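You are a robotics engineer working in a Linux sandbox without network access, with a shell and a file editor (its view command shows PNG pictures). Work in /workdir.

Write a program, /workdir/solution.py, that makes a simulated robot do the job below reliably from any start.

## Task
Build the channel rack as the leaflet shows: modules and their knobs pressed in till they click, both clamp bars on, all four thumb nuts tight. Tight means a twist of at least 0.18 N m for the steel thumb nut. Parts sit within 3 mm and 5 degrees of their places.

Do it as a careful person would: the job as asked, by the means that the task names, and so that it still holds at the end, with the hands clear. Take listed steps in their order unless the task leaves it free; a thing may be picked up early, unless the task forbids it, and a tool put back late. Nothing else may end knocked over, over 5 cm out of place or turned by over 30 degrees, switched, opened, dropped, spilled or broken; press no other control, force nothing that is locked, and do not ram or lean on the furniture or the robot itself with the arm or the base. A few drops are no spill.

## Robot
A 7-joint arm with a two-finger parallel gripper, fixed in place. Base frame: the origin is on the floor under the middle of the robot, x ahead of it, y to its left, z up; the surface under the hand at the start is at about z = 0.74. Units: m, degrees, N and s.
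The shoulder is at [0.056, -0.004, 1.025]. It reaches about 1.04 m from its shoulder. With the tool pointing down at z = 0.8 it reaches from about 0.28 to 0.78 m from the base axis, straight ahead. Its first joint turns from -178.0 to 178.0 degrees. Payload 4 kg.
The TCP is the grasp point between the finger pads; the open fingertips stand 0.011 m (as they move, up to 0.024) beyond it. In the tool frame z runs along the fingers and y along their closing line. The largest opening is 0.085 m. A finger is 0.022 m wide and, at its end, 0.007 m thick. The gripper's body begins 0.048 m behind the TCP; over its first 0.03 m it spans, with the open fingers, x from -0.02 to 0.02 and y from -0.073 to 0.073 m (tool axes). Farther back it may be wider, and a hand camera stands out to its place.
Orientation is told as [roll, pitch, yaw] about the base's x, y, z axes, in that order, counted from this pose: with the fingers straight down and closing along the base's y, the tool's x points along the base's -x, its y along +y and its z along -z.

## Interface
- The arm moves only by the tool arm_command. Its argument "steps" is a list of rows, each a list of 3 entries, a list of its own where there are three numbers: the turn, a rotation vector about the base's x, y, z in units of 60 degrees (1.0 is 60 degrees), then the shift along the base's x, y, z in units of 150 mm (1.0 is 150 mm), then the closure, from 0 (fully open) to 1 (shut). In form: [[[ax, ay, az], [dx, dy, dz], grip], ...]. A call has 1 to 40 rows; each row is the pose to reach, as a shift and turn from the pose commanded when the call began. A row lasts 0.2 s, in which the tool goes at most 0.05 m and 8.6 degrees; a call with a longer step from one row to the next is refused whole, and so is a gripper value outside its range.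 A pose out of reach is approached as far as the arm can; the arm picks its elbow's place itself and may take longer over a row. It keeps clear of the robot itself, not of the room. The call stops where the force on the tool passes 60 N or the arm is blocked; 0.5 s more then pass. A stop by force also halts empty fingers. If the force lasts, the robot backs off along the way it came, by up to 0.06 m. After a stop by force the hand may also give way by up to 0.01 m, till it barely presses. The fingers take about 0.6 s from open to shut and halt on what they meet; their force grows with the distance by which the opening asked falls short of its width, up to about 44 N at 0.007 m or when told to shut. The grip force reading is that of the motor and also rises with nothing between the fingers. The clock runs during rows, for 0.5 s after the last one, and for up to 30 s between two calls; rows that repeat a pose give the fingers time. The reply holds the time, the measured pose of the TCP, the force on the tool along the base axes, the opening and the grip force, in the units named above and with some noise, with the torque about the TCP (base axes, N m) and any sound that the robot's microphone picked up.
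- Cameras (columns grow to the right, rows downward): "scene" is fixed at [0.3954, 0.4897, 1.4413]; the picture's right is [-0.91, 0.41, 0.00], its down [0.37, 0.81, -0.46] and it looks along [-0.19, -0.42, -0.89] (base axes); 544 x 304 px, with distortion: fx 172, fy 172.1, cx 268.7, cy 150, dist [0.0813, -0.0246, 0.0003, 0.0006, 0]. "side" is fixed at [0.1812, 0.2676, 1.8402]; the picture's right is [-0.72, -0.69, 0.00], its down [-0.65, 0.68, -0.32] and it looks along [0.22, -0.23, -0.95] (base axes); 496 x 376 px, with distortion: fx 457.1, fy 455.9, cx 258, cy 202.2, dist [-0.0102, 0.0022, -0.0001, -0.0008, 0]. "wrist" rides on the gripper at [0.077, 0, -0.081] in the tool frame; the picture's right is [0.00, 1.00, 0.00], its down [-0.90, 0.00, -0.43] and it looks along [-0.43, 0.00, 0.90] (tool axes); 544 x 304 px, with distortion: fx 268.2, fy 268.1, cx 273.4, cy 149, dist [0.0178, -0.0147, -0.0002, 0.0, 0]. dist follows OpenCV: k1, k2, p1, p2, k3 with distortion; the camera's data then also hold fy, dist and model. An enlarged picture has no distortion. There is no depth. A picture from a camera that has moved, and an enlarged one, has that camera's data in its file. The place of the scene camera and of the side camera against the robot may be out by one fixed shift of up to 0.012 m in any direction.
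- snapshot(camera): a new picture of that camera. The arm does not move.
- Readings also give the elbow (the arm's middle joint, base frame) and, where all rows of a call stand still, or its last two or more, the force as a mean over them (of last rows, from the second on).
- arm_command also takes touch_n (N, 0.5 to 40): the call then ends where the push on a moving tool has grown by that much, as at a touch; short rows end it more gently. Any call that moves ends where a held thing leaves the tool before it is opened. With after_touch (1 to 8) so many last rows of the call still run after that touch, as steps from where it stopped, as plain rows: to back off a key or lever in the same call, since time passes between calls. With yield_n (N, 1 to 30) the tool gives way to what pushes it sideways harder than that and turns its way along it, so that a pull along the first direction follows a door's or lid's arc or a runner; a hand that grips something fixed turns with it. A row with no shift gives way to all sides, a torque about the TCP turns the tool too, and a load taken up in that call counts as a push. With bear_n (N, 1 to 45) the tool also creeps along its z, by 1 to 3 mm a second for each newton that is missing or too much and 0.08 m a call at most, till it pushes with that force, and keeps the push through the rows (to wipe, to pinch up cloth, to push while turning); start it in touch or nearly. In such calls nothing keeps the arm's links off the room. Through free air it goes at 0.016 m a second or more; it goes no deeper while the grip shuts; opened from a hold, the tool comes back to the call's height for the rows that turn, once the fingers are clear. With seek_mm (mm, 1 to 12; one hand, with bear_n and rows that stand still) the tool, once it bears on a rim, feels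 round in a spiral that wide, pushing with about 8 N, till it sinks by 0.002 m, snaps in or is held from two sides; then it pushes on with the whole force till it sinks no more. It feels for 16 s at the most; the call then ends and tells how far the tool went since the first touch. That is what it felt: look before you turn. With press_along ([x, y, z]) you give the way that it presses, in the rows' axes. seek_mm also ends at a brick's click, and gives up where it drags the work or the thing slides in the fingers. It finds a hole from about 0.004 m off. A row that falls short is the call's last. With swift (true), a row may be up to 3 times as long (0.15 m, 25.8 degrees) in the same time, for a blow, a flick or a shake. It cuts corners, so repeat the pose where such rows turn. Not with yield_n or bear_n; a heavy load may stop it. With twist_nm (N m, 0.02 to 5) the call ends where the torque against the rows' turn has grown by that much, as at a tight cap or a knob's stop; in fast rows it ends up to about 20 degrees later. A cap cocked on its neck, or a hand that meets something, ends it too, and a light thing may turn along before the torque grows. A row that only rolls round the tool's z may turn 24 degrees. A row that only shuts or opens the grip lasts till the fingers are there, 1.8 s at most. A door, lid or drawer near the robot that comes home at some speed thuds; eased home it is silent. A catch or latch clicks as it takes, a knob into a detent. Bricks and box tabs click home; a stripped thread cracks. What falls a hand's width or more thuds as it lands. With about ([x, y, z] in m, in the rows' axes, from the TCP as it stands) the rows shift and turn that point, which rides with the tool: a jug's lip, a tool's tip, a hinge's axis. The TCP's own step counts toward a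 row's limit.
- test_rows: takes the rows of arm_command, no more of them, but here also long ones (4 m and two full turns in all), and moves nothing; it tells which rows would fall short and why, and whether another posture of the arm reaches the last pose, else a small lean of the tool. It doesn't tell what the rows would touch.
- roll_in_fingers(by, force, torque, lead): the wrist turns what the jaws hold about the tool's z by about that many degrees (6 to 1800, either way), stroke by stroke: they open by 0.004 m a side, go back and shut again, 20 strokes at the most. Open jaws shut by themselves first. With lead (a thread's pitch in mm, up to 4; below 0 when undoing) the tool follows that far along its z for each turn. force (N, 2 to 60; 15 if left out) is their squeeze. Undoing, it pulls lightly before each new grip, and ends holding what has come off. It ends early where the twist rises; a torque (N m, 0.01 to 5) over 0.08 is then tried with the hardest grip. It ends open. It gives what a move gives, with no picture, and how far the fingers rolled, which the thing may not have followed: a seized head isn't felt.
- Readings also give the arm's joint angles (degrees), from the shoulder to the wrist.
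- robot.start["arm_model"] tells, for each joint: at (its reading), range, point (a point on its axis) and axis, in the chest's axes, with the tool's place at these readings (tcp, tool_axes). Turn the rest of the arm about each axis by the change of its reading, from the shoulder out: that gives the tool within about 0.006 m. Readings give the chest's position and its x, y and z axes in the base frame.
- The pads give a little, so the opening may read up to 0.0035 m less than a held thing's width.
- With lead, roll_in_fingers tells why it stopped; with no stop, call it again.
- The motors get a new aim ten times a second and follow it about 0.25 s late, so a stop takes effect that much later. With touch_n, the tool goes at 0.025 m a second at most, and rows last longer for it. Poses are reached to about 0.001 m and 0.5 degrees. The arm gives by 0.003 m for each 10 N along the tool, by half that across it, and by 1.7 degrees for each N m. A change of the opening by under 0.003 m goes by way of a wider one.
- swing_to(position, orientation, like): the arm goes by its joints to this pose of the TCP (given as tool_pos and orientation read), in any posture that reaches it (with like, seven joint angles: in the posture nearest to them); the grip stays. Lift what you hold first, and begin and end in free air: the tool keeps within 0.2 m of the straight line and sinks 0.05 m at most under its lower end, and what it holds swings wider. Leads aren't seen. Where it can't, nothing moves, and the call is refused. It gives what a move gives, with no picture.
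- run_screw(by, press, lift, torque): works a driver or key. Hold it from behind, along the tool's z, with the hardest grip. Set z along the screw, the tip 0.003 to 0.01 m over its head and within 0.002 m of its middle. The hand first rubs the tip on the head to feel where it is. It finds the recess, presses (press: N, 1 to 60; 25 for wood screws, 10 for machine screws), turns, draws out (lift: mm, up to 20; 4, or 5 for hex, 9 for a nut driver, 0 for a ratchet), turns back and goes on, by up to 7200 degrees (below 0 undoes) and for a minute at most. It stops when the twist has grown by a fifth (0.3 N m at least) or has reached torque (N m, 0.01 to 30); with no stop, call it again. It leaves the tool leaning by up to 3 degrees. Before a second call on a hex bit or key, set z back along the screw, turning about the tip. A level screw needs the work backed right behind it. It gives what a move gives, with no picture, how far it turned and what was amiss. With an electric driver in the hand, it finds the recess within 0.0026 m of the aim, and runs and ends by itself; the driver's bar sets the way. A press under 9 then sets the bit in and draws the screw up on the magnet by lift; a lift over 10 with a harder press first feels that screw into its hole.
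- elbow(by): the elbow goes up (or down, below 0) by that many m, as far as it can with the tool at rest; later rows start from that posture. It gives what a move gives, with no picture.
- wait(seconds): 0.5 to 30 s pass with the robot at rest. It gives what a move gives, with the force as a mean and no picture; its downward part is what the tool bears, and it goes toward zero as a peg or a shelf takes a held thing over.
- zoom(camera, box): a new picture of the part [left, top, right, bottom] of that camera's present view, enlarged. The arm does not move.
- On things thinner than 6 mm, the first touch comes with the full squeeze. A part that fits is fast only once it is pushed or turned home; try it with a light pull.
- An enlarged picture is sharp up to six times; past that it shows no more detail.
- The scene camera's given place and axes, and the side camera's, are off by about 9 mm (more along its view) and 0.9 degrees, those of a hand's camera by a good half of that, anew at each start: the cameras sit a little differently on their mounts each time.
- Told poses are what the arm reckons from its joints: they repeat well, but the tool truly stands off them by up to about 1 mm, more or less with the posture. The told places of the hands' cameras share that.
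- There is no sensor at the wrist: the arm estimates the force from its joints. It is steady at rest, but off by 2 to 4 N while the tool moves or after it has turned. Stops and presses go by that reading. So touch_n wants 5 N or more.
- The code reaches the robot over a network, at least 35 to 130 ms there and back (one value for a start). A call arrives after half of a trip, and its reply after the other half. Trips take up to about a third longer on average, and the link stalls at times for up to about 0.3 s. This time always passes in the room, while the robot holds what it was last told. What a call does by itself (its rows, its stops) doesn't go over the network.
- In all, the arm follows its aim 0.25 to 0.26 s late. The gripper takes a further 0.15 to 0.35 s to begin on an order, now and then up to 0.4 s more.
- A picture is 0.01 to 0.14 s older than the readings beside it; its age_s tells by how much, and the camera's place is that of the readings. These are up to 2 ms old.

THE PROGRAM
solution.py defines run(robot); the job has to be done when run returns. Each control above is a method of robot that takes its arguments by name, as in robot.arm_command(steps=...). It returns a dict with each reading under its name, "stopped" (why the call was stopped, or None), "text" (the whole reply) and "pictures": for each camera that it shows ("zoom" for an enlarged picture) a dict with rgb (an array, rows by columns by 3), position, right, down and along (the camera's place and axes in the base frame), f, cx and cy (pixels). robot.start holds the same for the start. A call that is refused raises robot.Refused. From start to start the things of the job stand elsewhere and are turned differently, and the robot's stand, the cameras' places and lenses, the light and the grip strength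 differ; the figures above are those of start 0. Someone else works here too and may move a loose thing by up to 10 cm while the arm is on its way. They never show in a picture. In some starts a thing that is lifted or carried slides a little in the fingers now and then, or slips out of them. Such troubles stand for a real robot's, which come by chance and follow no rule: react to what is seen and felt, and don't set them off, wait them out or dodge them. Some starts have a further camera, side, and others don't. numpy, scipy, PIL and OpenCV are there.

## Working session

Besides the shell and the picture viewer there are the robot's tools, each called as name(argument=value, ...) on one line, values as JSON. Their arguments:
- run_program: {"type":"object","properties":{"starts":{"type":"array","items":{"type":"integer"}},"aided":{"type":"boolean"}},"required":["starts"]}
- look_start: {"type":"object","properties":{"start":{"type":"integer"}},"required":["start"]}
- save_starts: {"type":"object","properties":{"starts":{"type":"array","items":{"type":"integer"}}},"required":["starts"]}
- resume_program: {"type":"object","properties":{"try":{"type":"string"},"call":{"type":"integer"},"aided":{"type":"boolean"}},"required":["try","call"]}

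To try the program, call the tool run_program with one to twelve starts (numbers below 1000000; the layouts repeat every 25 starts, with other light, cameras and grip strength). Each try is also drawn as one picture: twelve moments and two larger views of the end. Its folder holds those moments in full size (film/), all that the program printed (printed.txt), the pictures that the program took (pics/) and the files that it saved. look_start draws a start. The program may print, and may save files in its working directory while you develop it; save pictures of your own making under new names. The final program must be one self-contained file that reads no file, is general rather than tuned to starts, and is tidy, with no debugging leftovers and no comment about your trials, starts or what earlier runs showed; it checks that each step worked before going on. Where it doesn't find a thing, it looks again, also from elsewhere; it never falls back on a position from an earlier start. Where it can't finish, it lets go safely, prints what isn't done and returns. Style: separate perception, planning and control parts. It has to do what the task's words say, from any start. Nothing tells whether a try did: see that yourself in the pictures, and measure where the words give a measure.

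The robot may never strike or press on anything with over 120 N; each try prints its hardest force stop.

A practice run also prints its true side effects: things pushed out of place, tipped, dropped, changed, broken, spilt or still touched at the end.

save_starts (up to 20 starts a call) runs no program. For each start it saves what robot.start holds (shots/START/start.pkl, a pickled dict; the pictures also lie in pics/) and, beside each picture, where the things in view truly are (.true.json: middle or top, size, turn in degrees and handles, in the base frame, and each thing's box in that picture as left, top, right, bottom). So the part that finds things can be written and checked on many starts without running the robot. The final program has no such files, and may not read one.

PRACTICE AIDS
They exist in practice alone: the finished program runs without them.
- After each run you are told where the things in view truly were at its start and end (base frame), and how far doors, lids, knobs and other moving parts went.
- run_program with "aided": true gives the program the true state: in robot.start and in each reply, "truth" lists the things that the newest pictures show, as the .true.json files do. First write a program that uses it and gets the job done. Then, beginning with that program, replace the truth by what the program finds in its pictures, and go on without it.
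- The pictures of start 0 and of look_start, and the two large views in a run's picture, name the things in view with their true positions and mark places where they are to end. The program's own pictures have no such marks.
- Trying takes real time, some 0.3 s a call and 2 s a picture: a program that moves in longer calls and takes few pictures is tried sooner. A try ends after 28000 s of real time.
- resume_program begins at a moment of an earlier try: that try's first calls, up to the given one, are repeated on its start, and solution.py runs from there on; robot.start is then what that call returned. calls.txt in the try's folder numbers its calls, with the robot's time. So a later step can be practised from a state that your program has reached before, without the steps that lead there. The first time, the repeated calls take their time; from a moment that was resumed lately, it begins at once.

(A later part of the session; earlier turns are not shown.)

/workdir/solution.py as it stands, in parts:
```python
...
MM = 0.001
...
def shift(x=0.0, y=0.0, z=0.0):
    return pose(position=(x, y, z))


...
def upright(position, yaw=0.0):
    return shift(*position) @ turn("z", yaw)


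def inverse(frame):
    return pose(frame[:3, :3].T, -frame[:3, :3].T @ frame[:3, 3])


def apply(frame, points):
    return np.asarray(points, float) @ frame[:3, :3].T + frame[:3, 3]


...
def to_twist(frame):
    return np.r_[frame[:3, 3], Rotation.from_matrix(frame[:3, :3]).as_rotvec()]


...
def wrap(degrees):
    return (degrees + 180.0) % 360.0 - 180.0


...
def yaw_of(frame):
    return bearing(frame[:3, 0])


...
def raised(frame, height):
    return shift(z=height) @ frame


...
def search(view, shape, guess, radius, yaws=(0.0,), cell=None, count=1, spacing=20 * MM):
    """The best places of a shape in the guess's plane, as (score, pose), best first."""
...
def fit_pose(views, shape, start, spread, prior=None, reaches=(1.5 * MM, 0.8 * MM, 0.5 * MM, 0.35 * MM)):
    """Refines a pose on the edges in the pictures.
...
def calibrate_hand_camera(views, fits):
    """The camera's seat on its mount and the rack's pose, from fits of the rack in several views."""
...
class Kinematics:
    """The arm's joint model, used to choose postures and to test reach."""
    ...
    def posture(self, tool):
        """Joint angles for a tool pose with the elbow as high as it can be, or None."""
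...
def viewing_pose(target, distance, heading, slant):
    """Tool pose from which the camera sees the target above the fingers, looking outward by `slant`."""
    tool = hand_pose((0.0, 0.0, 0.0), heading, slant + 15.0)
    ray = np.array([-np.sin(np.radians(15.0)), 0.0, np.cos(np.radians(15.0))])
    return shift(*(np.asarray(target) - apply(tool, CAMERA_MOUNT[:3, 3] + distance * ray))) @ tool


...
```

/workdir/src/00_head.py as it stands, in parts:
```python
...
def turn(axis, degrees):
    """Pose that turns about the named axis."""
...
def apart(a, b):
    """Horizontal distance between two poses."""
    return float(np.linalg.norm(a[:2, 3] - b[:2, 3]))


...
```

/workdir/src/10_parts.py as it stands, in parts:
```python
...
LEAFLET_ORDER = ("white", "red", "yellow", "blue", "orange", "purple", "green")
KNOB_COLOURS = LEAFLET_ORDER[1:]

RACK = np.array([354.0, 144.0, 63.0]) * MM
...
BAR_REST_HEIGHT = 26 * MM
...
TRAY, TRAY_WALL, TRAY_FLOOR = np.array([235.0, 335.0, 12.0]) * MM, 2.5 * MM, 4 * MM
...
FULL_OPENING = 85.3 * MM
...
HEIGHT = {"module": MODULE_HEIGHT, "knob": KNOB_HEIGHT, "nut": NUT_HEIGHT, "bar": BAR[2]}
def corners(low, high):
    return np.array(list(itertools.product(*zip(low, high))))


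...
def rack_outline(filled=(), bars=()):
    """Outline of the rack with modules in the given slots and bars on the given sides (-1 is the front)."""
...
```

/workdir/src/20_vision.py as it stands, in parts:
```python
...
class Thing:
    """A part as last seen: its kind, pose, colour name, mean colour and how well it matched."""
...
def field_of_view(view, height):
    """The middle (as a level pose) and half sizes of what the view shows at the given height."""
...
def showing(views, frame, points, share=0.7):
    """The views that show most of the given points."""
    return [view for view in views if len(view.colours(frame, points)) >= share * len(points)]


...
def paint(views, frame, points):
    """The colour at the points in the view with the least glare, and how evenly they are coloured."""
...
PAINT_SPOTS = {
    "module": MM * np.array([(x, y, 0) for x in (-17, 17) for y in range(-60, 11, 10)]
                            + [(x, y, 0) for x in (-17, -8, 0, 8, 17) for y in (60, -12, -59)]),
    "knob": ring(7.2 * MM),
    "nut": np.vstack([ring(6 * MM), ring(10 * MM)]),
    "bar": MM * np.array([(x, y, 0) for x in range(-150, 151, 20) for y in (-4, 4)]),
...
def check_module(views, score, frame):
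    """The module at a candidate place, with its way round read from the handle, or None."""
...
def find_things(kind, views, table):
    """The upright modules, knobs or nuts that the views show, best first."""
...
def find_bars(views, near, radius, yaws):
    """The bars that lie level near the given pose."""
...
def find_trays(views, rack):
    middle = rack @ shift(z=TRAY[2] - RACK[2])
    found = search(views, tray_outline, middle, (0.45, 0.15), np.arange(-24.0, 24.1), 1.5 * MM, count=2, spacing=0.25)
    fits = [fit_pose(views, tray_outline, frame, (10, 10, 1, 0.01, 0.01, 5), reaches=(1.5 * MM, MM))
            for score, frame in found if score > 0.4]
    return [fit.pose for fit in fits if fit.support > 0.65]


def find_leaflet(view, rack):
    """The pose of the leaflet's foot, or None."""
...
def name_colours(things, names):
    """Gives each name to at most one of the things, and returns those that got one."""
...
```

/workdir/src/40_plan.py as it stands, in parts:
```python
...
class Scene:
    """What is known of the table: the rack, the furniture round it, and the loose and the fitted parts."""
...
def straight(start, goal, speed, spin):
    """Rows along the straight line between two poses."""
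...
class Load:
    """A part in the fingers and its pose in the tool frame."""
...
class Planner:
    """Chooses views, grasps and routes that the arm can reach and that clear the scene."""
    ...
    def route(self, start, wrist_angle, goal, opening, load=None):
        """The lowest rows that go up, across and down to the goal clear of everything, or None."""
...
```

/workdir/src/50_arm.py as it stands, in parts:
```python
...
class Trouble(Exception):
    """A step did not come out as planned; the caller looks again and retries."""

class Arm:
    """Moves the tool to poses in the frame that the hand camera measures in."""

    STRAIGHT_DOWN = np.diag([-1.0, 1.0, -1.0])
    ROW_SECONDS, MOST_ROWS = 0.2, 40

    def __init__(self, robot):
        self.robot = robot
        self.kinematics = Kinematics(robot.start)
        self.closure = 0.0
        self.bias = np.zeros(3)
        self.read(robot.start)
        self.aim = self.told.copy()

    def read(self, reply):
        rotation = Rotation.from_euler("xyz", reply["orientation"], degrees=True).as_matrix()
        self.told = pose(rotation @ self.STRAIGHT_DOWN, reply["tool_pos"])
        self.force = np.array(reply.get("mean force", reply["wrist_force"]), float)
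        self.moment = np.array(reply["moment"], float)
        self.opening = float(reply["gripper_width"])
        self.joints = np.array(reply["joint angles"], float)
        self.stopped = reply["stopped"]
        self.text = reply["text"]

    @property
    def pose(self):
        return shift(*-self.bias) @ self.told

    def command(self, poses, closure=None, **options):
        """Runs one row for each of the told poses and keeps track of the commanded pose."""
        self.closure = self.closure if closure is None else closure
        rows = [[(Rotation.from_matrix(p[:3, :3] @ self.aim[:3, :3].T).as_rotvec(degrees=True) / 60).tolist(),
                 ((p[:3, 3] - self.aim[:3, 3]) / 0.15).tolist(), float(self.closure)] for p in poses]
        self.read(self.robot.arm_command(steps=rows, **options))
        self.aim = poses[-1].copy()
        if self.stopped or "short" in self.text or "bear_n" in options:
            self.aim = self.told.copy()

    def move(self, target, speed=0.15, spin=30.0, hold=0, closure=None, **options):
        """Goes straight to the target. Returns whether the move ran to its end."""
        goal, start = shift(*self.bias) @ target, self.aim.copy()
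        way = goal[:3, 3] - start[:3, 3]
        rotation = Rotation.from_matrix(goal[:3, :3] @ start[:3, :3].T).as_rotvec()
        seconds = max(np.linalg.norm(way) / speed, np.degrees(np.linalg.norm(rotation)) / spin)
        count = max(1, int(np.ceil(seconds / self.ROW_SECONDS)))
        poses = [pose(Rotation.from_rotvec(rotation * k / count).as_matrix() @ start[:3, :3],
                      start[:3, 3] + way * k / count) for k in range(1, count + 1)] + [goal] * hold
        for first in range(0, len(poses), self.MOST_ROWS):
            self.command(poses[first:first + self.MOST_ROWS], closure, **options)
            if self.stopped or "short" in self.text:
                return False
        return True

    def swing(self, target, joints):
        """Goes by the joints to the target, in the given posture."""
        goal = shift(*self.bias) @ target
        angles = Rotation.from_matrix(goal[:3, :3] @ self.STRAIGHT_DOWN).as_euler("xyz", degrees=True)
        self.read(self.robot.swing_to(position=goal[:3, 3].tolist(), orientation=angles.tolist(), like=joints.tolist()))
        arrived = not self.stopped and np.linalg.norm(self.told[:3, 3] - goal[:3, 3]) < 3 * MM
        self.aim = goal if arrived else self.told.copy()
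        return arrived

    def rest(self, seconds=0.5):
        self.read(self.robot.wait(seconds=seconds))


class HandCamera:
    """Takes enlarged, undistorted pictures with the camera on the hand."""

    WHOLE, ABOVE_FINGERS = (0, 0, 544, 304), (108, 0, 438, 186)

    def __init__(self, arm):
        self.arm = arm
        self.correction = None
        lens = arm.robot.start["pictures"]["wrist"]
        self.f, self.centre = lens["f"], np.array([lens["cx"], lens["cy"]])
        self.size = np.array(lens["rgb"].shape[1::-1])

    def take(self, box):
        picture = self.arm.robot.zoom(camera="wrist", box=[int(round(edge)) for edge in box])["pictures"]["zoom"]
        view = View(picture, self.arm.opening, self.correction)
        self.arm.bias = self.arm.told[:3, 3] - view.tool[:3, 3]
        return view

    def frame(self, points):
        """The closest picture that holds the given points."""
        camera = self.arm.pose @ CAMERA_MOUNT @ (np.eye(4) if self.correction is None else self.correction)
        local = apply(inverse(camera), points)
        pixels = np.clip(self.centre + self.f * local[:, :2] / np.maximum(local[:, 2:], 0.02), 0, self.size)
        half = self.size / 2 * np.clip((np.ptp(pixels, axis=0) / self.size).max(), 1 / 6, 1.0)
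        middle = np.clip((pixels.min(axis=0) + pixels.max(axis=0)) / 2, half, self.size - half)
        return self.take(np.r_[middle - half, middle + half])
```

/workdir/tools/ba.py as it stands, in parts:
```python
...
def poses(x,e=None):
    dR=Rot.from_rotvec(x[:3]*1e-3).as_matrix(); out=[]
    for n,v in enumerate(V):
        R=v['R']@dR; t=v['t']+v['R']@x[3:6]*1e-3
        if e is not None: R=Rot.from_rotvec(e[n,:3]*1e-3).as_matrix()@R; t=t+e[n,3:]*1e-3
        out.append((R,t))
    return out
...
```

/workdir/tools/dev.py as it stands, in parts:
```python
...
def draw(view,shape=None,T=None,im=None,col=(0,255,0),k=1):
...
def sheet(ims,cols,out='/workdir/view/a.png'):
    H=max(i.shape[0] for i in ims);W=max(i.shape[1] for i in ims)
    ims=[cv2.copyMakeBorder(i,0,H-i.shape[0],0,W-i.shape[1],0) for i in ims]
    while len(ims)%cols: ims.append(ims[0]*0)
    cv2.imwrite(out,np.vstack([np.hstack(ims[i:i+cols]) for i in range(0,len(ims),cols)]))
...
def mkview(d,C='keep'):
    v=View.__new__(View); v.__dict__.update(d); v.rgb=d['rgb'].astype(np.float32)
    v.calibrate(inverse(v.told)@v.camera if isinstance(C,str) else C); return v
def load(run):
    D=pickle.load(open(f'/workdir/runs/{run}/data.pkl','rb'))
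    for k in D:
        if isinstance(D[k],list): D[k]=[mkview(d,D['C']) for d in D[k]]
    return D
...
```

```bash
cd /workdir && python3 - <<'E'
s=open('src/50_arm.py').read()
a=s.index('class Arm:'); b=s.index('class HandCamera:')
s=s[:a]+'''class Arm:
    """Moves the tool to poses in the frame that the hand camera measures in."""

    STRAIGHT_DOWN = np.diag([-1.0, 1.0, -1.0])
    MOST_ROWS = 40

    def __init__(self, robot):
        self.robot = robot
        self.kinematics = Kinematics(robot.start)
        self.closure = 0.0
        self.bias = np.zeros(3)
        self.read(robot.start)
        self.commanded = self.told.copy()

    def read(self, reply):
        rotation = Rotation.from_euler("xyz", reply["orientation"], degrees=True).as_matrix()
        self.told = pose(rotation @ self.STRAIGHT_DOWN, reply["tool_pos"])
        self.force = np.array(reply.get("mean force", reply["wrist_force"]), float)
        self.opening = float(reply["gripper_width"])
        self.joints = np.array(reply["joint angles"], float)
        self.stopped = reply["stopped"]
        self.text = reply["text"]

    @property
    def pose(self):
        return shift(*-self.bias) @ self.told

    @property
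    def aim(self):
        return shift(*-self.bias) @ self.commanded

    def follow(self, poses, **options):
        """Runs one row for each pose. Returns whether all of them ran."""
        for first in range(0, len(poses), self.MOST_ROWS):
            told = [shift(*self.bias) @ tool for tool in poses[first:first + self.MOST_ROWS]]
            turns = Rotation.from_matrix([tool[:3, :3] @ self.commanded[:3, :3].T for tool in told])
            rows = [[(rotation / 60).tolist(), ((tool[:3, 3] - self.commanded[:3, 3]) / 0.15).tolist(), self.closure]
                    for tool, rotation in zip(told, turns.as_rotvec(degrees=True))]
            self.read(self.robot.arm_command(steps=rows, **options))
            broken_off = bool(self.stopped) or "short" in self.text
            self.commanded = self.told.copy() if broken_off or "bear_n" in options else told[-1]
            if broken_off:
                return False
        return True

    def move(self, goal, speed=0.12, spin=25.0, **options):
        return self.follow(straight(self.aim, goal, speed, spin), **options)

    def hold(self, rows, **options):
        return self.follow([self.aim] * rows, **options)

    def set_opening(self, width):
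        self.closure = float(np.clip(1.0 - width / FULL_OPENING, 0.0, 1.0))
        self.hold(2)

    def swing(self, target, joints):
        """Goes by the joints to the target, in the given posture."""
        goal = shift(*self.bias) @ target
        angles = Rotation.from_matrix(goal[:3, :3] @ self.STRAIGHT_DOWN).as_euler("xyz", degrees=True)
        self.read(self.robot.swing_to(position=goal[:3, 3].tolist(), orientation=angles.tolist(), like=joints.tolist()))
        arrived = not self.stopped and np.linalg.norm(self.told[:3, 3] - goal[:3, 3]) < 3 * MM
        self.commanded = goal if arrived else self.told.copy()
        return arrived

    def rest(self, seconds=0.5):
        self.read(self.robot.wait(seconds=seconds))


'''+s[b:]
open('src/50_arm.py','w').write(s)
E
cat > src/60_job.py <<'E'
class Worker:
    """Gets about the table, looks at things and keeps the scene up to date."""

    CALIBRATION_VIEWS = ((0.0, 0.42, 0, 0), (-0.11, 0.22, 0, -5), (0.11, 0.22, 0, -5), (0.03, 0.27, 90, -20),
                         (0.0, 0.30, 150, 10), (0.0, 0.26, -40, 20), (0.0, 0.28, -90, -15), (0.0, 0.30, -140, -25))
    STATIONS = ((0.0, 0.15), (-0.38, 0.15), (-0.38, -0.02), (-0.38, -0.19), (0.0, -0.17), (0.38, -0.19),
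                (0.38, -0.02), (0.38, 0.17))

    def __init__(self, robot):
        self.arm = Arm(robot)
        self.camera = HandCamera(self.arm)
        self.kinematics = self.arm.kinematics
        self.scene = self.planner = self.load = None

    def travel(self, goal):
        rows = self.planner.route(self.arm.aim, self.arm.joints[6], goal, self.arm.opening, self.load)
        if rows is None:
            raise Trouble("no clear way")
        if not self.arm.follow(rows):
            raise Trouble("the arm stopped on its way")

    def look_from(self, target, distance, headings, slants):
        """Brings the camera to bear on the target. Returns whether it got there."""
        tool = self.planner.view(target, distance, headings, slants, self.arm.opening)
        if tool is None:
            return False
        self.travel(tool)
        return True

    def find_rack(self):
        height = self.arm.pose[2, 3]
        found = []
        for azimuth in (-20.0, -55.0, 15.0, 50.0, -90.0):
            middle = upright((*self.kinematics.column, TABLE_HEIGHT + RACK[2]), azimuth) @ upright((0.52, 0, 0), -90.0)
            tool = viewing_pose(middle[:3, 3], 0.5, azimuth, 0.0)
            above = raised(self.arm.aim, tool[2, 3] - self.arm.aim[2, 3])
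            free = Planner(self.kinematics, None)
            self.arm.follow(straight(self.arm.aim, above, free.SPEED, free.SPIN)
                            + free.arc(above, tool, self.arm.joints[6], 1.0))
            found += search([self.camera.take(HandCamera.WHOLE)], rack_outline(), middle, (0.35, 0.2),
                            np.arange(-90.0, 90.0, 2.0), 2.5 * MM)
            if found[-1][0] > 0.42:
                break
        self.scene = Scene(max(found, key=lambda candidate: candidate[0])[1])
        self.planner = Planner(self.kinematics, self.scene)

    def calibrate(self):
        views, fits = [], []
        for x, distance, heading, slant in self.CALIBRATION_VIEWS:
            rack, back = self.scene.rack, self.scene.back
            if not self.look_from(apply(rack, (x, 0, 0)), distance, (back + heading, back + 0.8 * heading),
                                  (slant, slant / 2, 0, 10, -10)):
                continue
            view = self.camera.frame(apply(rack, corners((-0.2, -0.1, 0), (0.2, 0.1, 0))))
            _, start = search([view], rack_outline(), rack, 25 * MM, np.arange(-3.0, 3.1))[0]
            fit = fit_pose([view], rack_outline(), start, (20, 20, 10, 1.5, 1.5, 3),
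                           reaches=np.array([3, 2, 1.5, 0.8, 0.5, 0.35]) * MM)
            if fit.support > 0.7:
                views.append(view)
                fits.append(fit)
                if len(fits) == 1:
                    self.scene.rack = upright(fit.pose[:3, 3], yaw_of(fit.pose))
        self.camera.correction, self.scene.rack, misfit = calibrate_hand_camera(views, fits)

    def survey(self):
        scene = self.scene
        if self.look_from(apply(scene.rack, (0.0, 0.25, 0.05)), 0.5, [scene.back], (30, 40, 20)):
            scene.leaflet = find_leaflet(self.camera.take(HandCamera.WHOLE), scene.rack)
        views = []
        for x, y in self.STATIONS:
            target = apply(scene.rack, (x, y, -0.05))
            azimuth = self.kinematics.azimuth(target)
            headings = (scene.back, scene.back + wrap(azimuth - scene.back) / 2, azimuth)
            if self.look_from(target, 0.45, headings, (0, 10, -10, 20, 30, 40)):
                views += [self.camera.take(box) for box in HandCamera.HALVES]
        scene.trays = find_trays(views, scene.rack)
        scene.loose = (name_colours(find_things("module", views, scene.table), LEAFLET_ORDER)
                       + name_colours(find_things("knob", views, scene.table), KNOB_COLOURS)
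                       + find_things("nut", views, scene.table)
                       + find_bars(views, scene.rack @ shift(0.0, -0.16, BAR_REST_HEIGHT - RACK[2]), 0.12,
                                   np.arange(-14.0, 14.1, 0.5)))


E
sed -i 's/    WHOLE, ABOVE_FINGERS = (0, 0, 544, 304), (108, 0, 438, 186)/    WHOLE, HALVES = (0, 0, 544, 304), ((0, 0, 330, 186), (214, 0, 544, 186))/' src/50_arm.py
sed -i 's/^KNOB_COLOURS = LEAFLET_ORDER\[1:\]/&\n\nTABLE_HEIGHT = 0.74/' src/10_parts.py
cat > tools/hooks.py <<'E'
# ---- development hooks ----
import time,pickle,base64,re,traceback
np.set_printoptions(precision=2,suppress=True,linewidth=200)
def pv(T): return np.r_[T[:3,3]*1e3,Rotation.from_matrix(T[:3,:3]).as_euler('xyz',degrees=True)]
class DEV: calls=0; t=0.0; views=[]; verbose=False
def log(*a): print(f'[{DEV.calls} {DEV.t:.0f}s]',*a,file=open('log.txt','a'))
class Tap:
    def __init__(s,robot): s.r=robot; s.start=robot.start; s.Refused=robot.Refused
    def __getattr__(s,name):
        def call(**k):
            r=getattr(s.r,name)(**k); DEV.calls+=1; DEV.t=r.get('t',DEV.t); DEV.reply=r
            if name not in('zoom','snapshot'):
                o={a:b for a,b in k.items() if a!='steps'}
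                extra=' '.join(l for l in r['text'].split('\n') if not re.match(r'(t|tool_pos|orientation|wrist_force|moment|gripper_width|grasp_force|joint angles|elbow|chest position|chest axes|mean force):',l))
                if DEV.verbose or extra or r.get('stopped'): log(name,len(k.get('steps',[])),o,'pos',np.array(r.get('tool_pos',[0]))*1e3,'F',r.get('mean force',r.get('wrist_force')),'M',r.get('moment'),'w',r.get('gripper_width'),'|',r.get('stopped'),'|',extra)
            return r
        return call
_take=HandCamera.take
def take(self,box):
    v=_take(self,box); d=dict(v.__dict__); d['rgb']=v.rgb.astype(np.uint8); d.pop('clear'); d['call']=DEV.calls
    with open('views.pkl','ab') as f: pickle.dump(d,f)
    return v
HandCamera.take=take
def plain(th): return (th.kind,th.pose,th.rgb,th.quality,th.colour)
def save(w,tag):
    sc=w.scene
    S=dict(calls=DEV.calls,C=w.camera.correction,rack=sc.rack,leaflet=sc.leaflet,trays=sc.trays,loose=[plain(t) for t in sc.loose],fitted=[plain(t) for t in sc.fitted],
           bias=w.arm.bias,commanded=w.arm.commanded,closure=w.arm.closure,load=None if w.load is None else (plain(w.load.thing),w.load.seat),lens=(w.camera.f,w.camera.centre,w.camera.size),kin=dict(w.kinematics.__dict__),
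           told=w.arm.told,opening=w.arm.opening,joints=w.arm.joints,force=w.arm.force)
    pickle.dump(S,open(f'state_{tag}.pkl','wb')); log('saved',tag)
def restore(cls,robot,S):
    w=cls.__new__(cls); a=w.arm=Arm.__new__(Arm); a.robot=robot; K=Kinematics.__new__(Kinematics); K.__dict__.update(S['kin']); a.kinematics=w.kinematics=K
    for k in('bias','commanded','closure','told','opening','joints','force'): setattr(a,k,S[k])
    a.stopped=None; a.text=''
    c=w.camera=HandCamera.__new__(HandCamera); c.arm=a; c.correction=S['C']; c.f,c.centre,c.size=S['lens']
    sc=w.scene=Scene(S['rack']); sc.leaflet=S['leaflet']; sc.trays=S['trays']; sc.loose=[Thing(*t) for t in S['loose']]; sc.fitted=[Thing(*t) for t in S['fitted']]
    w.planner=Planner(K,sc); w.load=None if S['load'] is None else Load(Thing(*S['load'][0]),S['load'][1]); DEV.calls=S['calls']
    return w
E
cat > mk.sh <<'E'
#!/bin/bash
# usage: mk.sh experiment.py [state.pkl]
cat src/*.py tools/hooks.py > solution.py
if [ -n "$2" ]; then python3 - "$2" >> solution.py <<'P'
import sys,base64,pickle
b=open(sys.argv[1],'rb').read(); print('STATE=pickle.loads(base64.b64decode(%r))'%base64.b64encode(b)); print('resume at call',pickle.loads(b)['calls'],file=sys.stderr)
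P
fi
cat $1 >> solution.py; python3 -m py_compile solution.py
E
chmod +x mk.sh
cat > exp2.py <<'E'
_travel=Worker.travel
def travel(self,goal):
    _travel(self,goal); q=self.kinematics.posture(goal)
    log('at',pv(goal).round(0),'err',to_twist(inverse(goal)@self.arm.pose)*1e3,'q',self.arm.joints,'nom',None if q is None else q.round(0))
Worker.travel=travel
def run(robot):
    w=Worker(Tap(robot)); w.find_rack(); log(pv(w.scene.rack)); w.calibrate(); log(pv(w.scene.rack),to_twist(w.camera.correction)*1e3); w.survey()
    print([str(t) for t in w.scene.loose].__len__(),len(w.scene.trays),DEV.t); save(w,'survey')
E
./mk.sh exp2.py
```

```text
(no output)
```

run_program(starts=[0,19,21])

```text
start 0: the program ran to its end; ended at 82 s after 44 calls; force stops 0; side effects: none; picture: runs/012_start0/film.png
truly, at the start (base frame, m): rack case middle [0.483, -0.044, 0.785], turned -91.0 degrees; clamp bar middle [0.319, -0.05, 0.761], turned -90.0 degrees; clamp bar middle [0.369, -0.05, 0.761], turned -90.0 degrees; white power module middle [0.501, -0.333, 0.781], turned -14.0 degrees; red preamp module middle [0.378, 0.207, 0.781], turned -90.0 degrees; yellow gate module middle [0.54, 0.28, 0.781], turned -90.0 degrees; blue equaliser module middle [0.516, 0.449, 0.777], turned 88.0 degrees; orange compressor module middle [0.662, 0.207, 0.78], turned 96.0 degrees; purple delay module middle [0.617, 0.103, 0.777], turned 179.0 degrees; green output module middle [0.378, 0.332, 0.781], turned 127.0 degrees; red knob middle [0.45, -0.484, 0.753], turned -99.0 degrees; yellow knob middle [0.267, -0.332, 0.749], turned 17.0 degrees; blue knob middle [0.397, -0.551, 0.749], turned 27.0 degrees; orange knob middle [0.488, -0.556, 0.749], turned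 32.0 degrees; purple knob middle [0.303, -0.541, 0.749], turned -107.0 degrees; green knob middle [0.686, -0.319, 0.749], turned -1.0 degrees
truly, at the end (base frame, m): rack case middle [0.483, -0.044, 0.785], turned -91.0 degrees; clamp bar middle [0.319, -0.05, 0.761], turned -90.0 degrees; clamp bar middle [0.369, -0.05, 0.761], turned -90.0 degrees; white power module middle [0.501, -0.333, 0.781], turned -14.0 degrees; red preamp module middle [0.378, 0.207, 0.781], turned -90.0 degrees; yellow gate module middle [0.54, 0.28, 0.781], turned -90.0 degrees; blue equaliser module middle [0.516, 0.449, 0.777], turned 88.0 degrees; orange compressor module middle [0.662, 0.207, 0.78], turned 96.0 degrees; purple delay module middle [0.617, 0.103, 0.777], turned 179.0 degrees; green output module middle [0.378, 0.332, 0.781], turned 127.0 degrees; red knob middle [0.45, -0.484, 0.753], turned -99.0 degrees; yellow knob middle [0.267, -0.332, 0.749], turned 17.0 degrees; blue knob middle [0.397, -0.551, 0.749], turned 27.0 degrees; orange knob middle [0.488, -0.556, 0.749], turned 32.0 degrees; purple knob middle [0.303, -0.541, 0.749], turned -107.0 degrees; green knob middle [0.686, -0.319, 0.749], turned -1.0 degrees
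18 2 82.1

start 19: the program ran to its end; ended at 110 s after 54 calls; force stops 0; side effects: none; picture: runs/012_start19/film.png
truly, at the start (base frame, m): rack case middle [0.44, 0.214, 0.785], turned -87.0 degrees; clamp bar middle [0.269, 0.2, 0.761], turned -90.0 degrees; clamp bar middle [0.319, 0.2, 0.761], turned -90.0 degrees; white power module middle [0.616, -0.098, 0.779], turned 61.0 degrees; red preamp module middle [0.328, 0.457, 0.781], turned -90.0 degrees; yellow gate module middle [0.441, 0.723, 0.777], turned 125.0 degrees; blue equaliser module middle [0.291, 0.693, 0.777], turned 92.0 degrees; orange compressor module middle [0.469, 0.506, 0.781], turned 143.0 degrees; purple delay module middle [0.49, 0.603, 0.781], turned -90.0 degrees; green output module middle [0.328, 0.53, 0.781], turned -90.0 degrees; red knob middle [0.407, -0.297, 0.749], turned 26.0 degrees; yellow knob middle [0.355, -0.295, 0.749], turned 29.0 degrees; blue knob middle [0.455, -0.031, 0.753], turned -123.0 degrees; orange knob middle [0.513, -0.227, 0.753], turned -45.0 degrees; purple knob middle [0.406, -0.124, 0.753], turned -177.0 degrees; green knob middle [0.357, -0.132, 0.753], turned 82.0 degrees
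truly, at the end (base frame, m): rack case middle [0.44, 0.214, 0.785], turned -87.0 degrees; clamp bar middle [0.269, 0.2, 0.761], turned -90.0 degrees; clamp bar middle [0.319, 0.2, 0.761], turned -90.0 degrees; white power module middle [0.616, -0.098, 0.779], turned 61.0 degrees; red preamp module middle [0.328, 0.457, 0.781], turned -90.0 degrees; yellow gate module middle [0.441, 0.723, 0.777], turned 125.0 degrees; blue equaliser module middle [0.291, 0.693, 0.777], turned 92.0 degrees; orange compressor module middle [0.469, 0.506, 0.781], turned 143.0 degrees; purple delay module middle [0.49, 0.603, 0.781], turned -90.0 degrees; green output module middle [0.328, 0.53, 0.781], turned -90.0 degrees; red knob middle [0.407, -0.297, 0.749], turned 26.0 degrees; yellow knob middle [0.355, -0.295, 0.749], turned 29.0 degrees; blue knob middle [0.455, -0.031, 0.753], turned -123.0 degrees; orange knob middle [0.513, -0.227, 0.753], turned -45.0 degrees; purple knob middle [0.406, -0.124, 0.753], turned -177.0 degrees; green knob middle [0.357, -0.132, 0.753], turned 82.0 degrees
19 2 110.1

start 21: the program ran to its end; ended at 87 s after 46 calls; force stops 0; side effects: none; picture: runs/012_start21/film.png
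truly, at the start (base frame, m): rack case middle [0.383, -0.306, 0.785], turned -135.0 degrees; clamp bar middle [0.256, -0.206, 0.761], turned -135.0 degrees; clamp bar middle [0.291, -0.241, 0.761], turned -135.0 degrees; white power module middle [0.225, -0.608, 0.781], turned 119.0 degrees; red preamp module middle [0.484, -0.05, 0.781], turned -135.0 degrees; yellow gate module middle [0.651, -0.113, 0.781], turned -135.0 degrees; blue equaliser module middle [0.713, 0.138, 0.777], turned 120.0 degrees; orange compressor module middle [0.771, 0.01, 0.777], turned -142.0 degrees; purple delay module middle [0.609, -0.179, 0.781], turned -157.0 degrees; green output module middle [0.536, 0.001, 0.781], turned -135.0 degrees; red knob middle [0.284, -0.751, 0.749], turned 26.0 degrees; yellow knob middle [0.174, -0.693, 0.753], turned 28.0 degrees; blue knob middle [0.059, -0.686, 0.749], turned -142.0 degrees; orange knob middle [0.094, -0.294, 0.749], turned 9.0 degrees; purple knob middle [-0.094, -0.575, 0.749], turned 97.0 degrees; green knob middle [0.157, -0.465, 0.753], turned 101.0 degrees
truly, at the end (base frame, m): rack case middle [0.383, -0.306, 0.785], turned -135.0 degrees; clamp bar middle [0.256, -0.206, 0.761], turned -135.0 degrees; clamp bar middle [0.291, -0.241, 0.761], turned -135.0 degrees; white power module middle [0.225, -0.608, 0.781], turned 119.0 degrees; red preamp module middle [0.484, -0.05, 0.781], turned -135.0 degrees; yellow gate module middle [0.651, -0.113, 0.781], turned -135.0 degrees; blue equaliser module middle [0.713, 0.138, 0.777], turned 120.0 degrees; orange compressor module middle [0.771, 0.01, 0.777], turned -142.0 degrees; purple delay module middle [0.609, -0.179, 0.781], turned -157.0 degrees; green output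 module middle [0.536, 0.001, 0.781], turned -135.0 degrees; red knob middle [0.284, -0.751, 0.749], turned 26.0 degrees; yellow knob middle [0.174, -0.693, 0.753], turned 28.0 degrees; blue knob middle [0.059, -0.686, 0.749], turned -142.0 degrees; orange knob middle [0.094, -0.294, 0.749], turned 9.0 degrees; purple knob middle [-0.094, -0.575, 0.749], turned 97.0 degrees; green knob middle [0.157, -0.465, 0.753], turned 101.0 degrees
19 2 86.3
```

```bash
cd /workdir && cut -c1-330 runs/012_start19/log.txt; cat > /tmp/a.py <<'E'
exec(open('/workdir/tools/dev.py').read())
S=pickle.load(open('runs/012_start0/state_survey.pkl','rb'))
print([(t[0],t[4],(t[1][:3,3]*1e3).round().tolist()) for t in S['loose']])
E
python3 /tmp/a.py
```

```text
[1 9s] arm_command 40 {} pos [ 501.7 -145.4 1205.2] F [-1.0, 4.8, -6.8] M [-0.43, -0.47, 0.13] w 0.0853 | None | joints allow a turn about the tool's z of: [220.0, -170.0]
[2 10s] arm_command 4 {} pos [ 498.1 -159.6 1205.2] F [0.3, 4.7, -6.3] M [-0.27, -0.3, 0.03] w 0.0853 | None | joints allow a turn about the tool's z of: [220.0, -170.0]
[4 14s] arm_command 12 {} pos [ 327.8 -383.1 1204.7] F [1.1, 4.6, -5.4] M [-0.41, -0.19, 0.05] w 0.0853 | None | joints allow a turn about the tool's z of: [220.0, -170.0]
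[6 20s] arm_command 22 {} pos [ 510.9  120.6 1205.1] F [-0.9, 3.1, -7.2] M [0.0, -0.69, 0.0] w 0.0853 | None | joints allow a turn about the tool's z of: [220.0, -170.0]
[8 24s] arm_command 12 {} pos [ 359.7  356.7 1204.5] F [1.8, 2.8, -6.6] M [0.22, -0.05, -0.09] w 0.0853 | None | joints allow a turn about the tool's z of: [220.0, -170.0]
[10 34s] arm_command 40 {} pos [  66.5 -467.1 1204.3] F [1.0, 3.5, -4.6] M [-0.24, -0.12, 0.06] w 0.0853 | None | joints allow a turn about the tool's z of: [220.0, -170.0]
[11 34s] arm_command 2 {} pos [  60.4 -466.9 1204.5] F [2.0, 3.1, -4.5] M [-0.13, 0.02, -0.06] w 0.0853 | None | joints allow a turn about the tool's z of: [220.0, -170.0]
[12 34s] [437.67 212.57 803.     0.     0.   -89.  ]
[13 44s] arm_command 39 {} pos [ 385.2  211.  1124.9] F [0.6, 3.7, -6.7] M [-0.11, -0.55, 0.04] w 0.0853 | None | joints allow a turn about the tool's z of: [130.0, -210.0]
[13 44s] at [ 384.  212. 1125.  180.  -15.    1.] err [ 0.39  0.35 -0.23 -1.29  1.75 -1.68] q [ 60.2   0.7  20.2  93.4   9.6  74.4 -40.7] nom [ 40.   1.   0.  93.  10.  75. -41.]
[15 47s] arm_command 10 {} pos [392.1 318.4 940.5] F [-1.0, 3.7, -5.2] M [-0.16, -0.53, -0.01] w 0.0853 | None | joints allow a turn about the tool's z of: [190.0, -280.0]
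[15 47s] at [391. 319. 940. 180. -10.   2.] err [-0.04  0.26 -0.06  1.95  3.49 -1.18] q [ 64.8  22.4  22.4 101.6  -2.   49.9 -41.1] nom [ 49.  22.   0. 101.   9.  51. -52.]
[17 50s] arm_command 11 {} pos [400.1  99.1 940.7] F [-0.6, 6.2, -6.4] M [-0.59, -0.34, 0.06] w 0.0853 | None | joints allow a turn about the tool's z of: [240.0, -190.0]
[17 50s] at [399.  99. 940. 180. -10.   2.] err [-0.06  0.03 -0.34  1.95  3.49 -1.18] q [ 41.7   7.6  26.1 121.8  -1.6  41.5 -12.7] nom [ 19.   8.   0. 121.   4.  42. -19.]
[19 54s] arm_command 20 {} pos [438.9 189.  994.3] F [-1.0, 2.6, -4.1] M [-0.2, -0.36, 0.05] w 0.0853 | None | joints allow a turn about the tool's z of: [300.0, -120.0]
[19 54s] at [439. 189. 994. 180.   5.  92.] err [-0.02 -0.42 -0.09 -3.29 -0.    2.29] q [36.8 19.8 10.  92.4  1.3 70.  64.2] nom [30. 20.  0. 92.  5. 70. 61.]
[21 58s] arm_command 16 {} pos [ 515.4  169.1 1004. ] F [-0.7, 1.6, -1.9] M [-0.09, 0.07, 0.03] w 0.0853 | None | joints allow a turn about the tool's z of: [340.0, -40.0]
[21 58s] at [ 515.  170. 1004.  180.  -25.  152.] err [ 0.26 -0.6  -0.26 -3.46  3.49  3.66] q [  8.4  40.6  -4.3  60.6 -13.3  98.2 140.1] nom [ 11.  40.   0.  61. -15.  99. 142.]
[23 69s] arm_command 40 {} pos [354.7 275.  948. ] F [1.0, 3.3, -5.7] M [-0.39, -0.52, -0.14] w 0.0853 | None | joints allow a turn about the tool's z of: [30.0, -310.0]
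[23 69s] at [355. 276. 948. 180. -35. -38.] err [-0.23  0.45  0.07 -0.06 -1.74 -2.41] q [  96.2   28.2   40.1  107.1   20.4   56.8 -108.8] nom [  68.   25.    0.  106.   37.   65. -127.]
[25 72s] arm_command 14 {} pos [ 438.   214.5 1004. ] F [-0.7, 3.7, -5.1] M [-0.37, -0.27, 0.13] w 0.0853 | None | joints allow a turn about the tool's z of: [120.0, -300.0]
[25 72s] at [ 438.  215. 1004.  180.    0.  -88.] err [ 0.31  0.4  -0.16  3.49 -3.49  0.56] q [  59.4   22.1   42.8   92.2  -15.8   71.6 -101.6] nom [  29.   19.    0.   91.   -0.   70. -117.]
[27 76s] arm_command 13 {} pos [ 410.9  185.5 1020.5] F [0.3, 1.6, -2.9] M [-0.18, -0.04, 0.06] w 0.0853 | None | joints allow a turn about the tool's z of: [80.0, -330.0]
[27 76s] at [ 410.  186. 1020.  180.   10. -138.] err [ 0.12 -0.   -0.42 -0.2   5.24 -1.18] q [  72.     9.6   54.5  105.6  -13.4   60.5 -150.5] nom [  26.    7.    0.  105.   -3.   59. -162.]
[28 76s] [439.52 213.68 802.96   0.     0.   -87.33] [-2.31 -2.84 11.19  2.27  0.42 -9.6 ]
[29 83s] arm_command 32 {} pos [ 443.   213.7 1174.6] F [-0.4, 4.4, -6.6] M [0.1, -0.93, -0.37] w 0.0853 | None | joints allow a turn about the tool's z of: [110.0, -260.0]
[29 83s] at [ 442.  214. 1174.  180.  -45.    3.] err [ 0.39 -0.24 -0.51  0.93  0.    0.82] q [ 87.3  -8.9  30.8 106.5  46.9  59.4 -70.1] nom [ 51.  -7.   0. 106.  40.  55. -64.]
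[31 88s] arm_command 8 {} pos [ 537.1  218.1 1105. ] F [0.2, 5.5, -4.8] M [-0.33, -0.48, -0.15] w 0.0853 | None | joints allow a turn about the tool's z of: [200.0, -200.0]
[31 88s] at [ 536.  218. 1105.  180.  -15.    3.] err [ 0.16 -0.02 -0.1   6.3   1.74 -3.94] q [ 54.1  21.   40.   75.6 -10.2  73.3 -13.2] nom [ 28.  19.   0.  75.   7.  73. -27.]
[34 91s] arm_command 16 {} pos [ 470.   550.5 1089.7] F [0.8, 3.0, -6.0] M [0.24, -0.65, -0.14] w 0.0853 | None | joints allow a turn about the tool's z of: [170.0, -220.0]
[34 91s] at [ 470.  550. 1090.  180.  -25.   26.] err [-0.26 -0.56  0.02  0.98  1.75  1.64] q [ 72.1  39.2  31.3  50.5  -9.5  71.1 -23.6] nom [ 59.  38.   0.  49.  14.  72. -35.]
[37 94s] arm_command 7 {} pos [ 356.8  564.1 1104.5] F [-0.4, 3.9, -6.7] M [-0.11, -0.56, 0.0] w 0.0853 | None | joints allow a turn about the tool's z of: [160.0, -210.0]
[37 94s] at [ 356.  565. 1105.  180.  -15.   31.] err [-0.36  0.04 -0.29  1.61  5.24  0.5 ] q [ 77.5  38.7  29.5  44.7 -11.7  86.  -25.3] nom [ 66.  38.   0.  43.   9.  86. -35.]
[40 96s] arm_command 9 {} pos [ 179.5  581.8 1105.4] F [0.5, 3.6, -6.6] M [-0.12, -0.43, -0.08] w 0.0853 | None | joints allow a turn about the tool's z of: [110.0, -260.0]
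[40 96s] at [ 179.  582. 1105.  180.  -15.    3.] err [ 0.34 -0.27 -0.7   3.19 -3.49  1.12] q [ 98.5  41.5  37.4  40.8 -10.2  97.8 -69.4] nom [ 86.  40.   0.  40.  15.  98. -81.]
[43 101s] arm_command 18 {} pos [ 217.   202.5 1104.7] F [0.5, 5.7, -5.7] M [-0.38, -0.23, 0.1] w 0.0853 | None | joints allow a turn about the tool's z of: [110.0, -300.0]
[43 101s] at [ 216.  203. 1105.  180.  -15.    3.] err [-0.06  0.39 -0.04  3.64 -3.49 -0.56] q [ 96.5 -15.6  20.  109.7  19.7  81.2 -76.7] nom [ 69. -14.   0. 109.  14.  79. -68.]
[46 105s] arm_command 18 {} pos [ 276.  -174.8 1108.5] F [0.2, 4.6, -6.2] M [-0.14, -0.19, 0.3] w 0.0853 | None | joints allow a turn about the tool's z of: [210.0, -210.0]
[46 105s] at [ 276. -174. 1109.  180.   -5.    3.] err [-0.39  0.12 -0.15  1.49 -1.74  2.89] q [ 72.  -46.6  49.3 103.2  36.8 103.1 -18.4] nom [-43.  -8.   0. 102.  -4.  82.  46.]
[49 107s] arm_command 7 {} pos [ 384.4 -169.4 1104.7] F [-0.8, 3.5, -6.1] M [-0.08, -0.62, 0.02] w 0.0853 | None | joints allow a turn about the tool's z of: [210.0, -210.0]
[49 107s] at [ 384. -169. 1105.  180.  -15.    3.] err [ 0.   -0.44 -0.13  2.74  1.75  2.8 ] q [ 82.3 -46.3  57.5 100.6  44.2  90.6 -20. ] nom [-36.  -2.   0.  99. -10.  71.  41.]
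[52 110s] arm_command 10 {} pos [ 574.6 -160.9 1104.1] F [-1.8, 4.9, -6.0] M [-0.44, -0.8, -0.12] w 0.0853 | None | joints allow a turn about the tool's z of: [190.0, -200.0]
[52 110s] at [ 574. -160. 1105.  180.  -15.    3.] err [ 0.28 -0.04  0.05  3.19  1.75  1.11] q [117.3 -47.6  83.8  73.3  53.6  91.1 -15.7] nom [-21.  21.   0.  72.  -6.  74.  25.]
[54 110s] saved survey
[('module', 'white', [500.0, -331.0, 798.0]), ('module', 'blue', [515.0, 449.0, 794.0]), ('module', 'yellow', [539.0, 281.0, 799.0]), ('module', 'green', [377.0, 332.0, 799.0]), ('module', 'purple', [616.0, 104.0, 794.0]), ('module', 'orange', [661.0, 206.0, 797.0]), ('knob', 'yellow', [266.0, -331.0, 759.0]), ('knob', 'orange', [487.0, -553.0, 760.0]), ('knob', 'red', [449.0, -482.0, 761.0]), ('knob', 'green', [685.0, -318.0, 759.0]), ('knob', 'blue', [396.0, -548.0, 759.0]), ('knob', 'purple', [302.0, -538.0, 761.0]), ('nut', '', [264.0, -473.0, 755.0]), ('nut', '', [269.0, -267.0, 755.0]), ('nut', '', [609.0, -216.0, 755.0]), ('nut', '', [638.0, -403.0, 755.0]), ('bar', '', [368.0, -49.0, 766.0]), ('bar', '', [318.0, -48.0, 766.0])]
```

```bash
cd /workdir && cat >> tools/dev.py <<'E'
def views(run,first=0,last=10**9):
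    out=[]
    with open(f'/workdir/runs/{run}/views.pkl','rb') as f:
        while True:
            try: d=pickle.load(f)
            except EOFError: break
            if first<=d['call']<=last:
                v=mkview(d,None if np.allclose(d['told'],d['camera']) else 'keep'); out.append(v)
    return out
E
cat > /tmp/a.py <<'E'
exec(open('/workdir/tools/dev.py').read())
S=pickle.load(open('runs/012_start0/state_survey.pkl','rb')); V=views('012_start0')[-16:]
T=upright((.377,.207,.797),-90); ims=[]
vs=showing(V,T,PAINT_SPOTS['module'],.6)
for v in vs:
    s,F=search([v],plate_outline,T,.01,np.arange(-4,5,4.),.002)[0]; print(v.call,s,pv(F),paint([v],F,PAINT_SPOTS['module']),[search([v],handle_outline,F@turn('z',a),.0025,cell=.0008)[0][0] for a in (0,180)],check_module(V,s,F))
    ims.append(draw(v,whole_module_outline,F))
print([(t.pose[:3,3],t.rgb,t.quality) for t in find_things('module',V,.74)])
W=views('012_start19')[:5]
for v,az in zip(W,(-20,-55,15,50)):
    m=upright((.06,0,.803),az)@upright((.52,0,0),-90); c=search([v],rack_outline(),m,(.35,.2),np.arange(-90,90,2.),.0025)[0]
    f=fit_pose([v],rack_outline(),c[1],(20,20,10,1.5,1.5,3),reaches=np.array([4,3,2,1.5,1])*MM); print(c[0],pv(f.pose),f.support,f.seen); ims.append(draw(v,rack_outline(),f.pose))
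sheet(ims,3)
E
python3 /tmp/a.py
```

```text
29 0.7059623003005981 [377. 207. 797.   0.   0. -90.] (array([205.44,  85.67,  74.87], dtype=float32), 1.0) [0.7253406643867493, 0.09942195564508438] module
32 0.7481198310852051 [377. 207. 797.   0.   0. -90.] (array([209.63, 122.53, 109.25], dtype=float32), 1.0) [0.8533345460891724, 0.03728349879384041] module
34 0.8146816492080688 [377. 209. 797.   0.   0. -90.] (array([179.22,  58.64,  48.04], dtype=float32), 0.9354838709677419) [0.4999469518661499, 0.14791393280029297] module
[(array([ 0.5 , -0.33,  0.8 ]), array([251.47, 237.62, 210.44], dtype=float32), 0.9372061538415384), (array([0.52, 0.45, 0.79]), array([ 74.65,  95.21, 149.  ], dtype=float32), 0.9337893038988113), (array([0.54, 0.28, 0.8 ]), array([221.52, 175.51,  39.9 ], dtype=float32), 0.900720720374594), (array([0.38, 0.33, 0.8 ]), array([ 64.72, 115.26,  62.31], dtype=float32), 0.8790450094790759), (array([0.62, 0.1 , 0.79]), array([153.53, 107.72, 167.75], dtype=float32), 0.8784917849701187), (array([0.66, 0.21, 0.8 ]), array([252.34, 138.47,  71.36], dtype=float32), 0.8271838082241889)]
0.18427488207817078 [ 402.89 -431.25  798.6    -3.61   -1.18  178.88] 0.3215909090909091 0.8477842003853564
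0.18474313616752625 [ 388.19 -449.73  803.12   -1.87    0.26  179.52] 0.28643724696356276 0.9518304431599229
0.3612971901893616 [439.09 211.77 813.63   0.13   0.39 -87.97] 0.8264984227129337 0.9161849710982659
0.35563331842422485 [439.55 210.61 812.     1.03  -0.47 -87.8 ] 0.8870431893687708 0.5799614643545279
```

View /workdir/view/a.png

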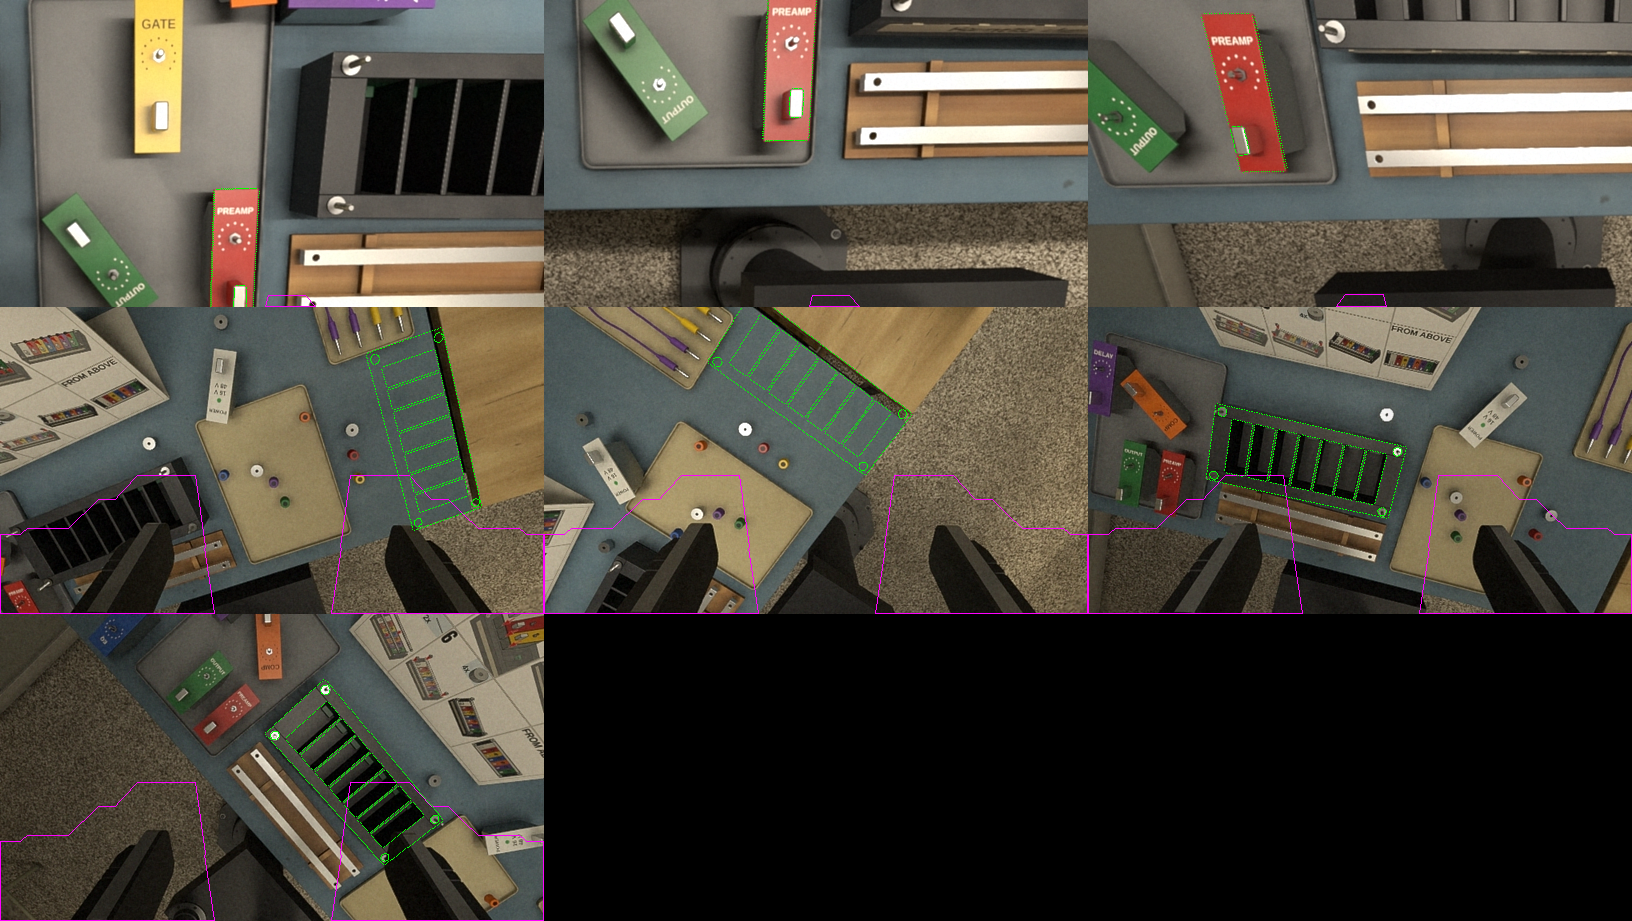

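```bash
cd /workdir && cat > /tmp/a.py <<'E'
exec(open('/workdir/tools/dev.py').read())
S=pickle.load(open('runs/012_start0/state_survey.pkl','rb')); V=views('012_start0')[-16:]
T=upright((.377,.207,.797),-90); table=S['rack'][2,3]-RACK[2]
for view in V:
    middle, radius = field_of_view(view, table + TRAY_FLOOR / 2 + HEIGHT['module'])
    for s,F in search([view], plate_outline, middle, radius, np.arange(0,180,4.), .002, count=8, spacing=.03):
        if apart(F,T)<.03:
            vs=showing(V,F,PAINT_SPOTS['module'],.6)
            fr=fit_pose(vs, plate_outline, F, (10, 10, 1, 1, 1, 5), reaches=(3 * MM, 2 * MM, MM))
            hs=[max(search([view], handle_outline, fr.pose@turn('z',a), 2.5 * MM, cell=0.8 * MM)[0][0] for view in vs) for a in (0,180)]
            f=fit_pose(vs, whole_module_outline, fr.pose@turn('z',180*np.argmax(hs)), (10, 10, 0.5, 0.5, 0.5, 5),reaches=(1.5 * MM, MM))
            print(view.call,round(s,2),pv(F),paint(vs,F,PAINT_SPOTS['module']),pv(fr.pose),hs,f.support,check_module(V,s,F))
E
python3 /tmp/a.py
```

```text
29 0.72 [377.76 207.84 795.79   0.     0.   -90.88] (array([179.42,  60.07,  49.54], dtype=float32), 0.9354838709677419) [376.76 207.68 798.46  -0.16   0.19 -89.87] [0.8398070931434631, 0.1645820289850235] 0.7837837837837838 module
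32 0.78 [360.4  206.13 795.79   0.     0.   -90.88] (array([190.49,  83.74,  72.47], dtype=float32), 0.4838709677419355) [359.65 207.64 798.5   -0.05   0.28 -89.97] [0.10666966438293457, 0.05299409106373787] 0.7204301075268817 None
32 0.59 [390.39 205.68 795.79   0.     0.   -90.88] (array([150.9 ,  60.17,  50.78], dtype=float32), 0.7419354838709677) [390.73 207.74 798.4   -0.31   0.21 -89.87] [0.3022044897079468, 0.13409918546676636] 0.6145833333333334 None
34 0.79 [377.38 210.06 795.79   0.     0.   -90.82] (array([181.59,  60.02,  47.78], dtype=float32), 0.7083333333333334) [376.76 207.68 798.46  -0.16   0.19 -89.87] [0.8398925065994263, 0.1644224375486374] 0.7824967824967825 None
```

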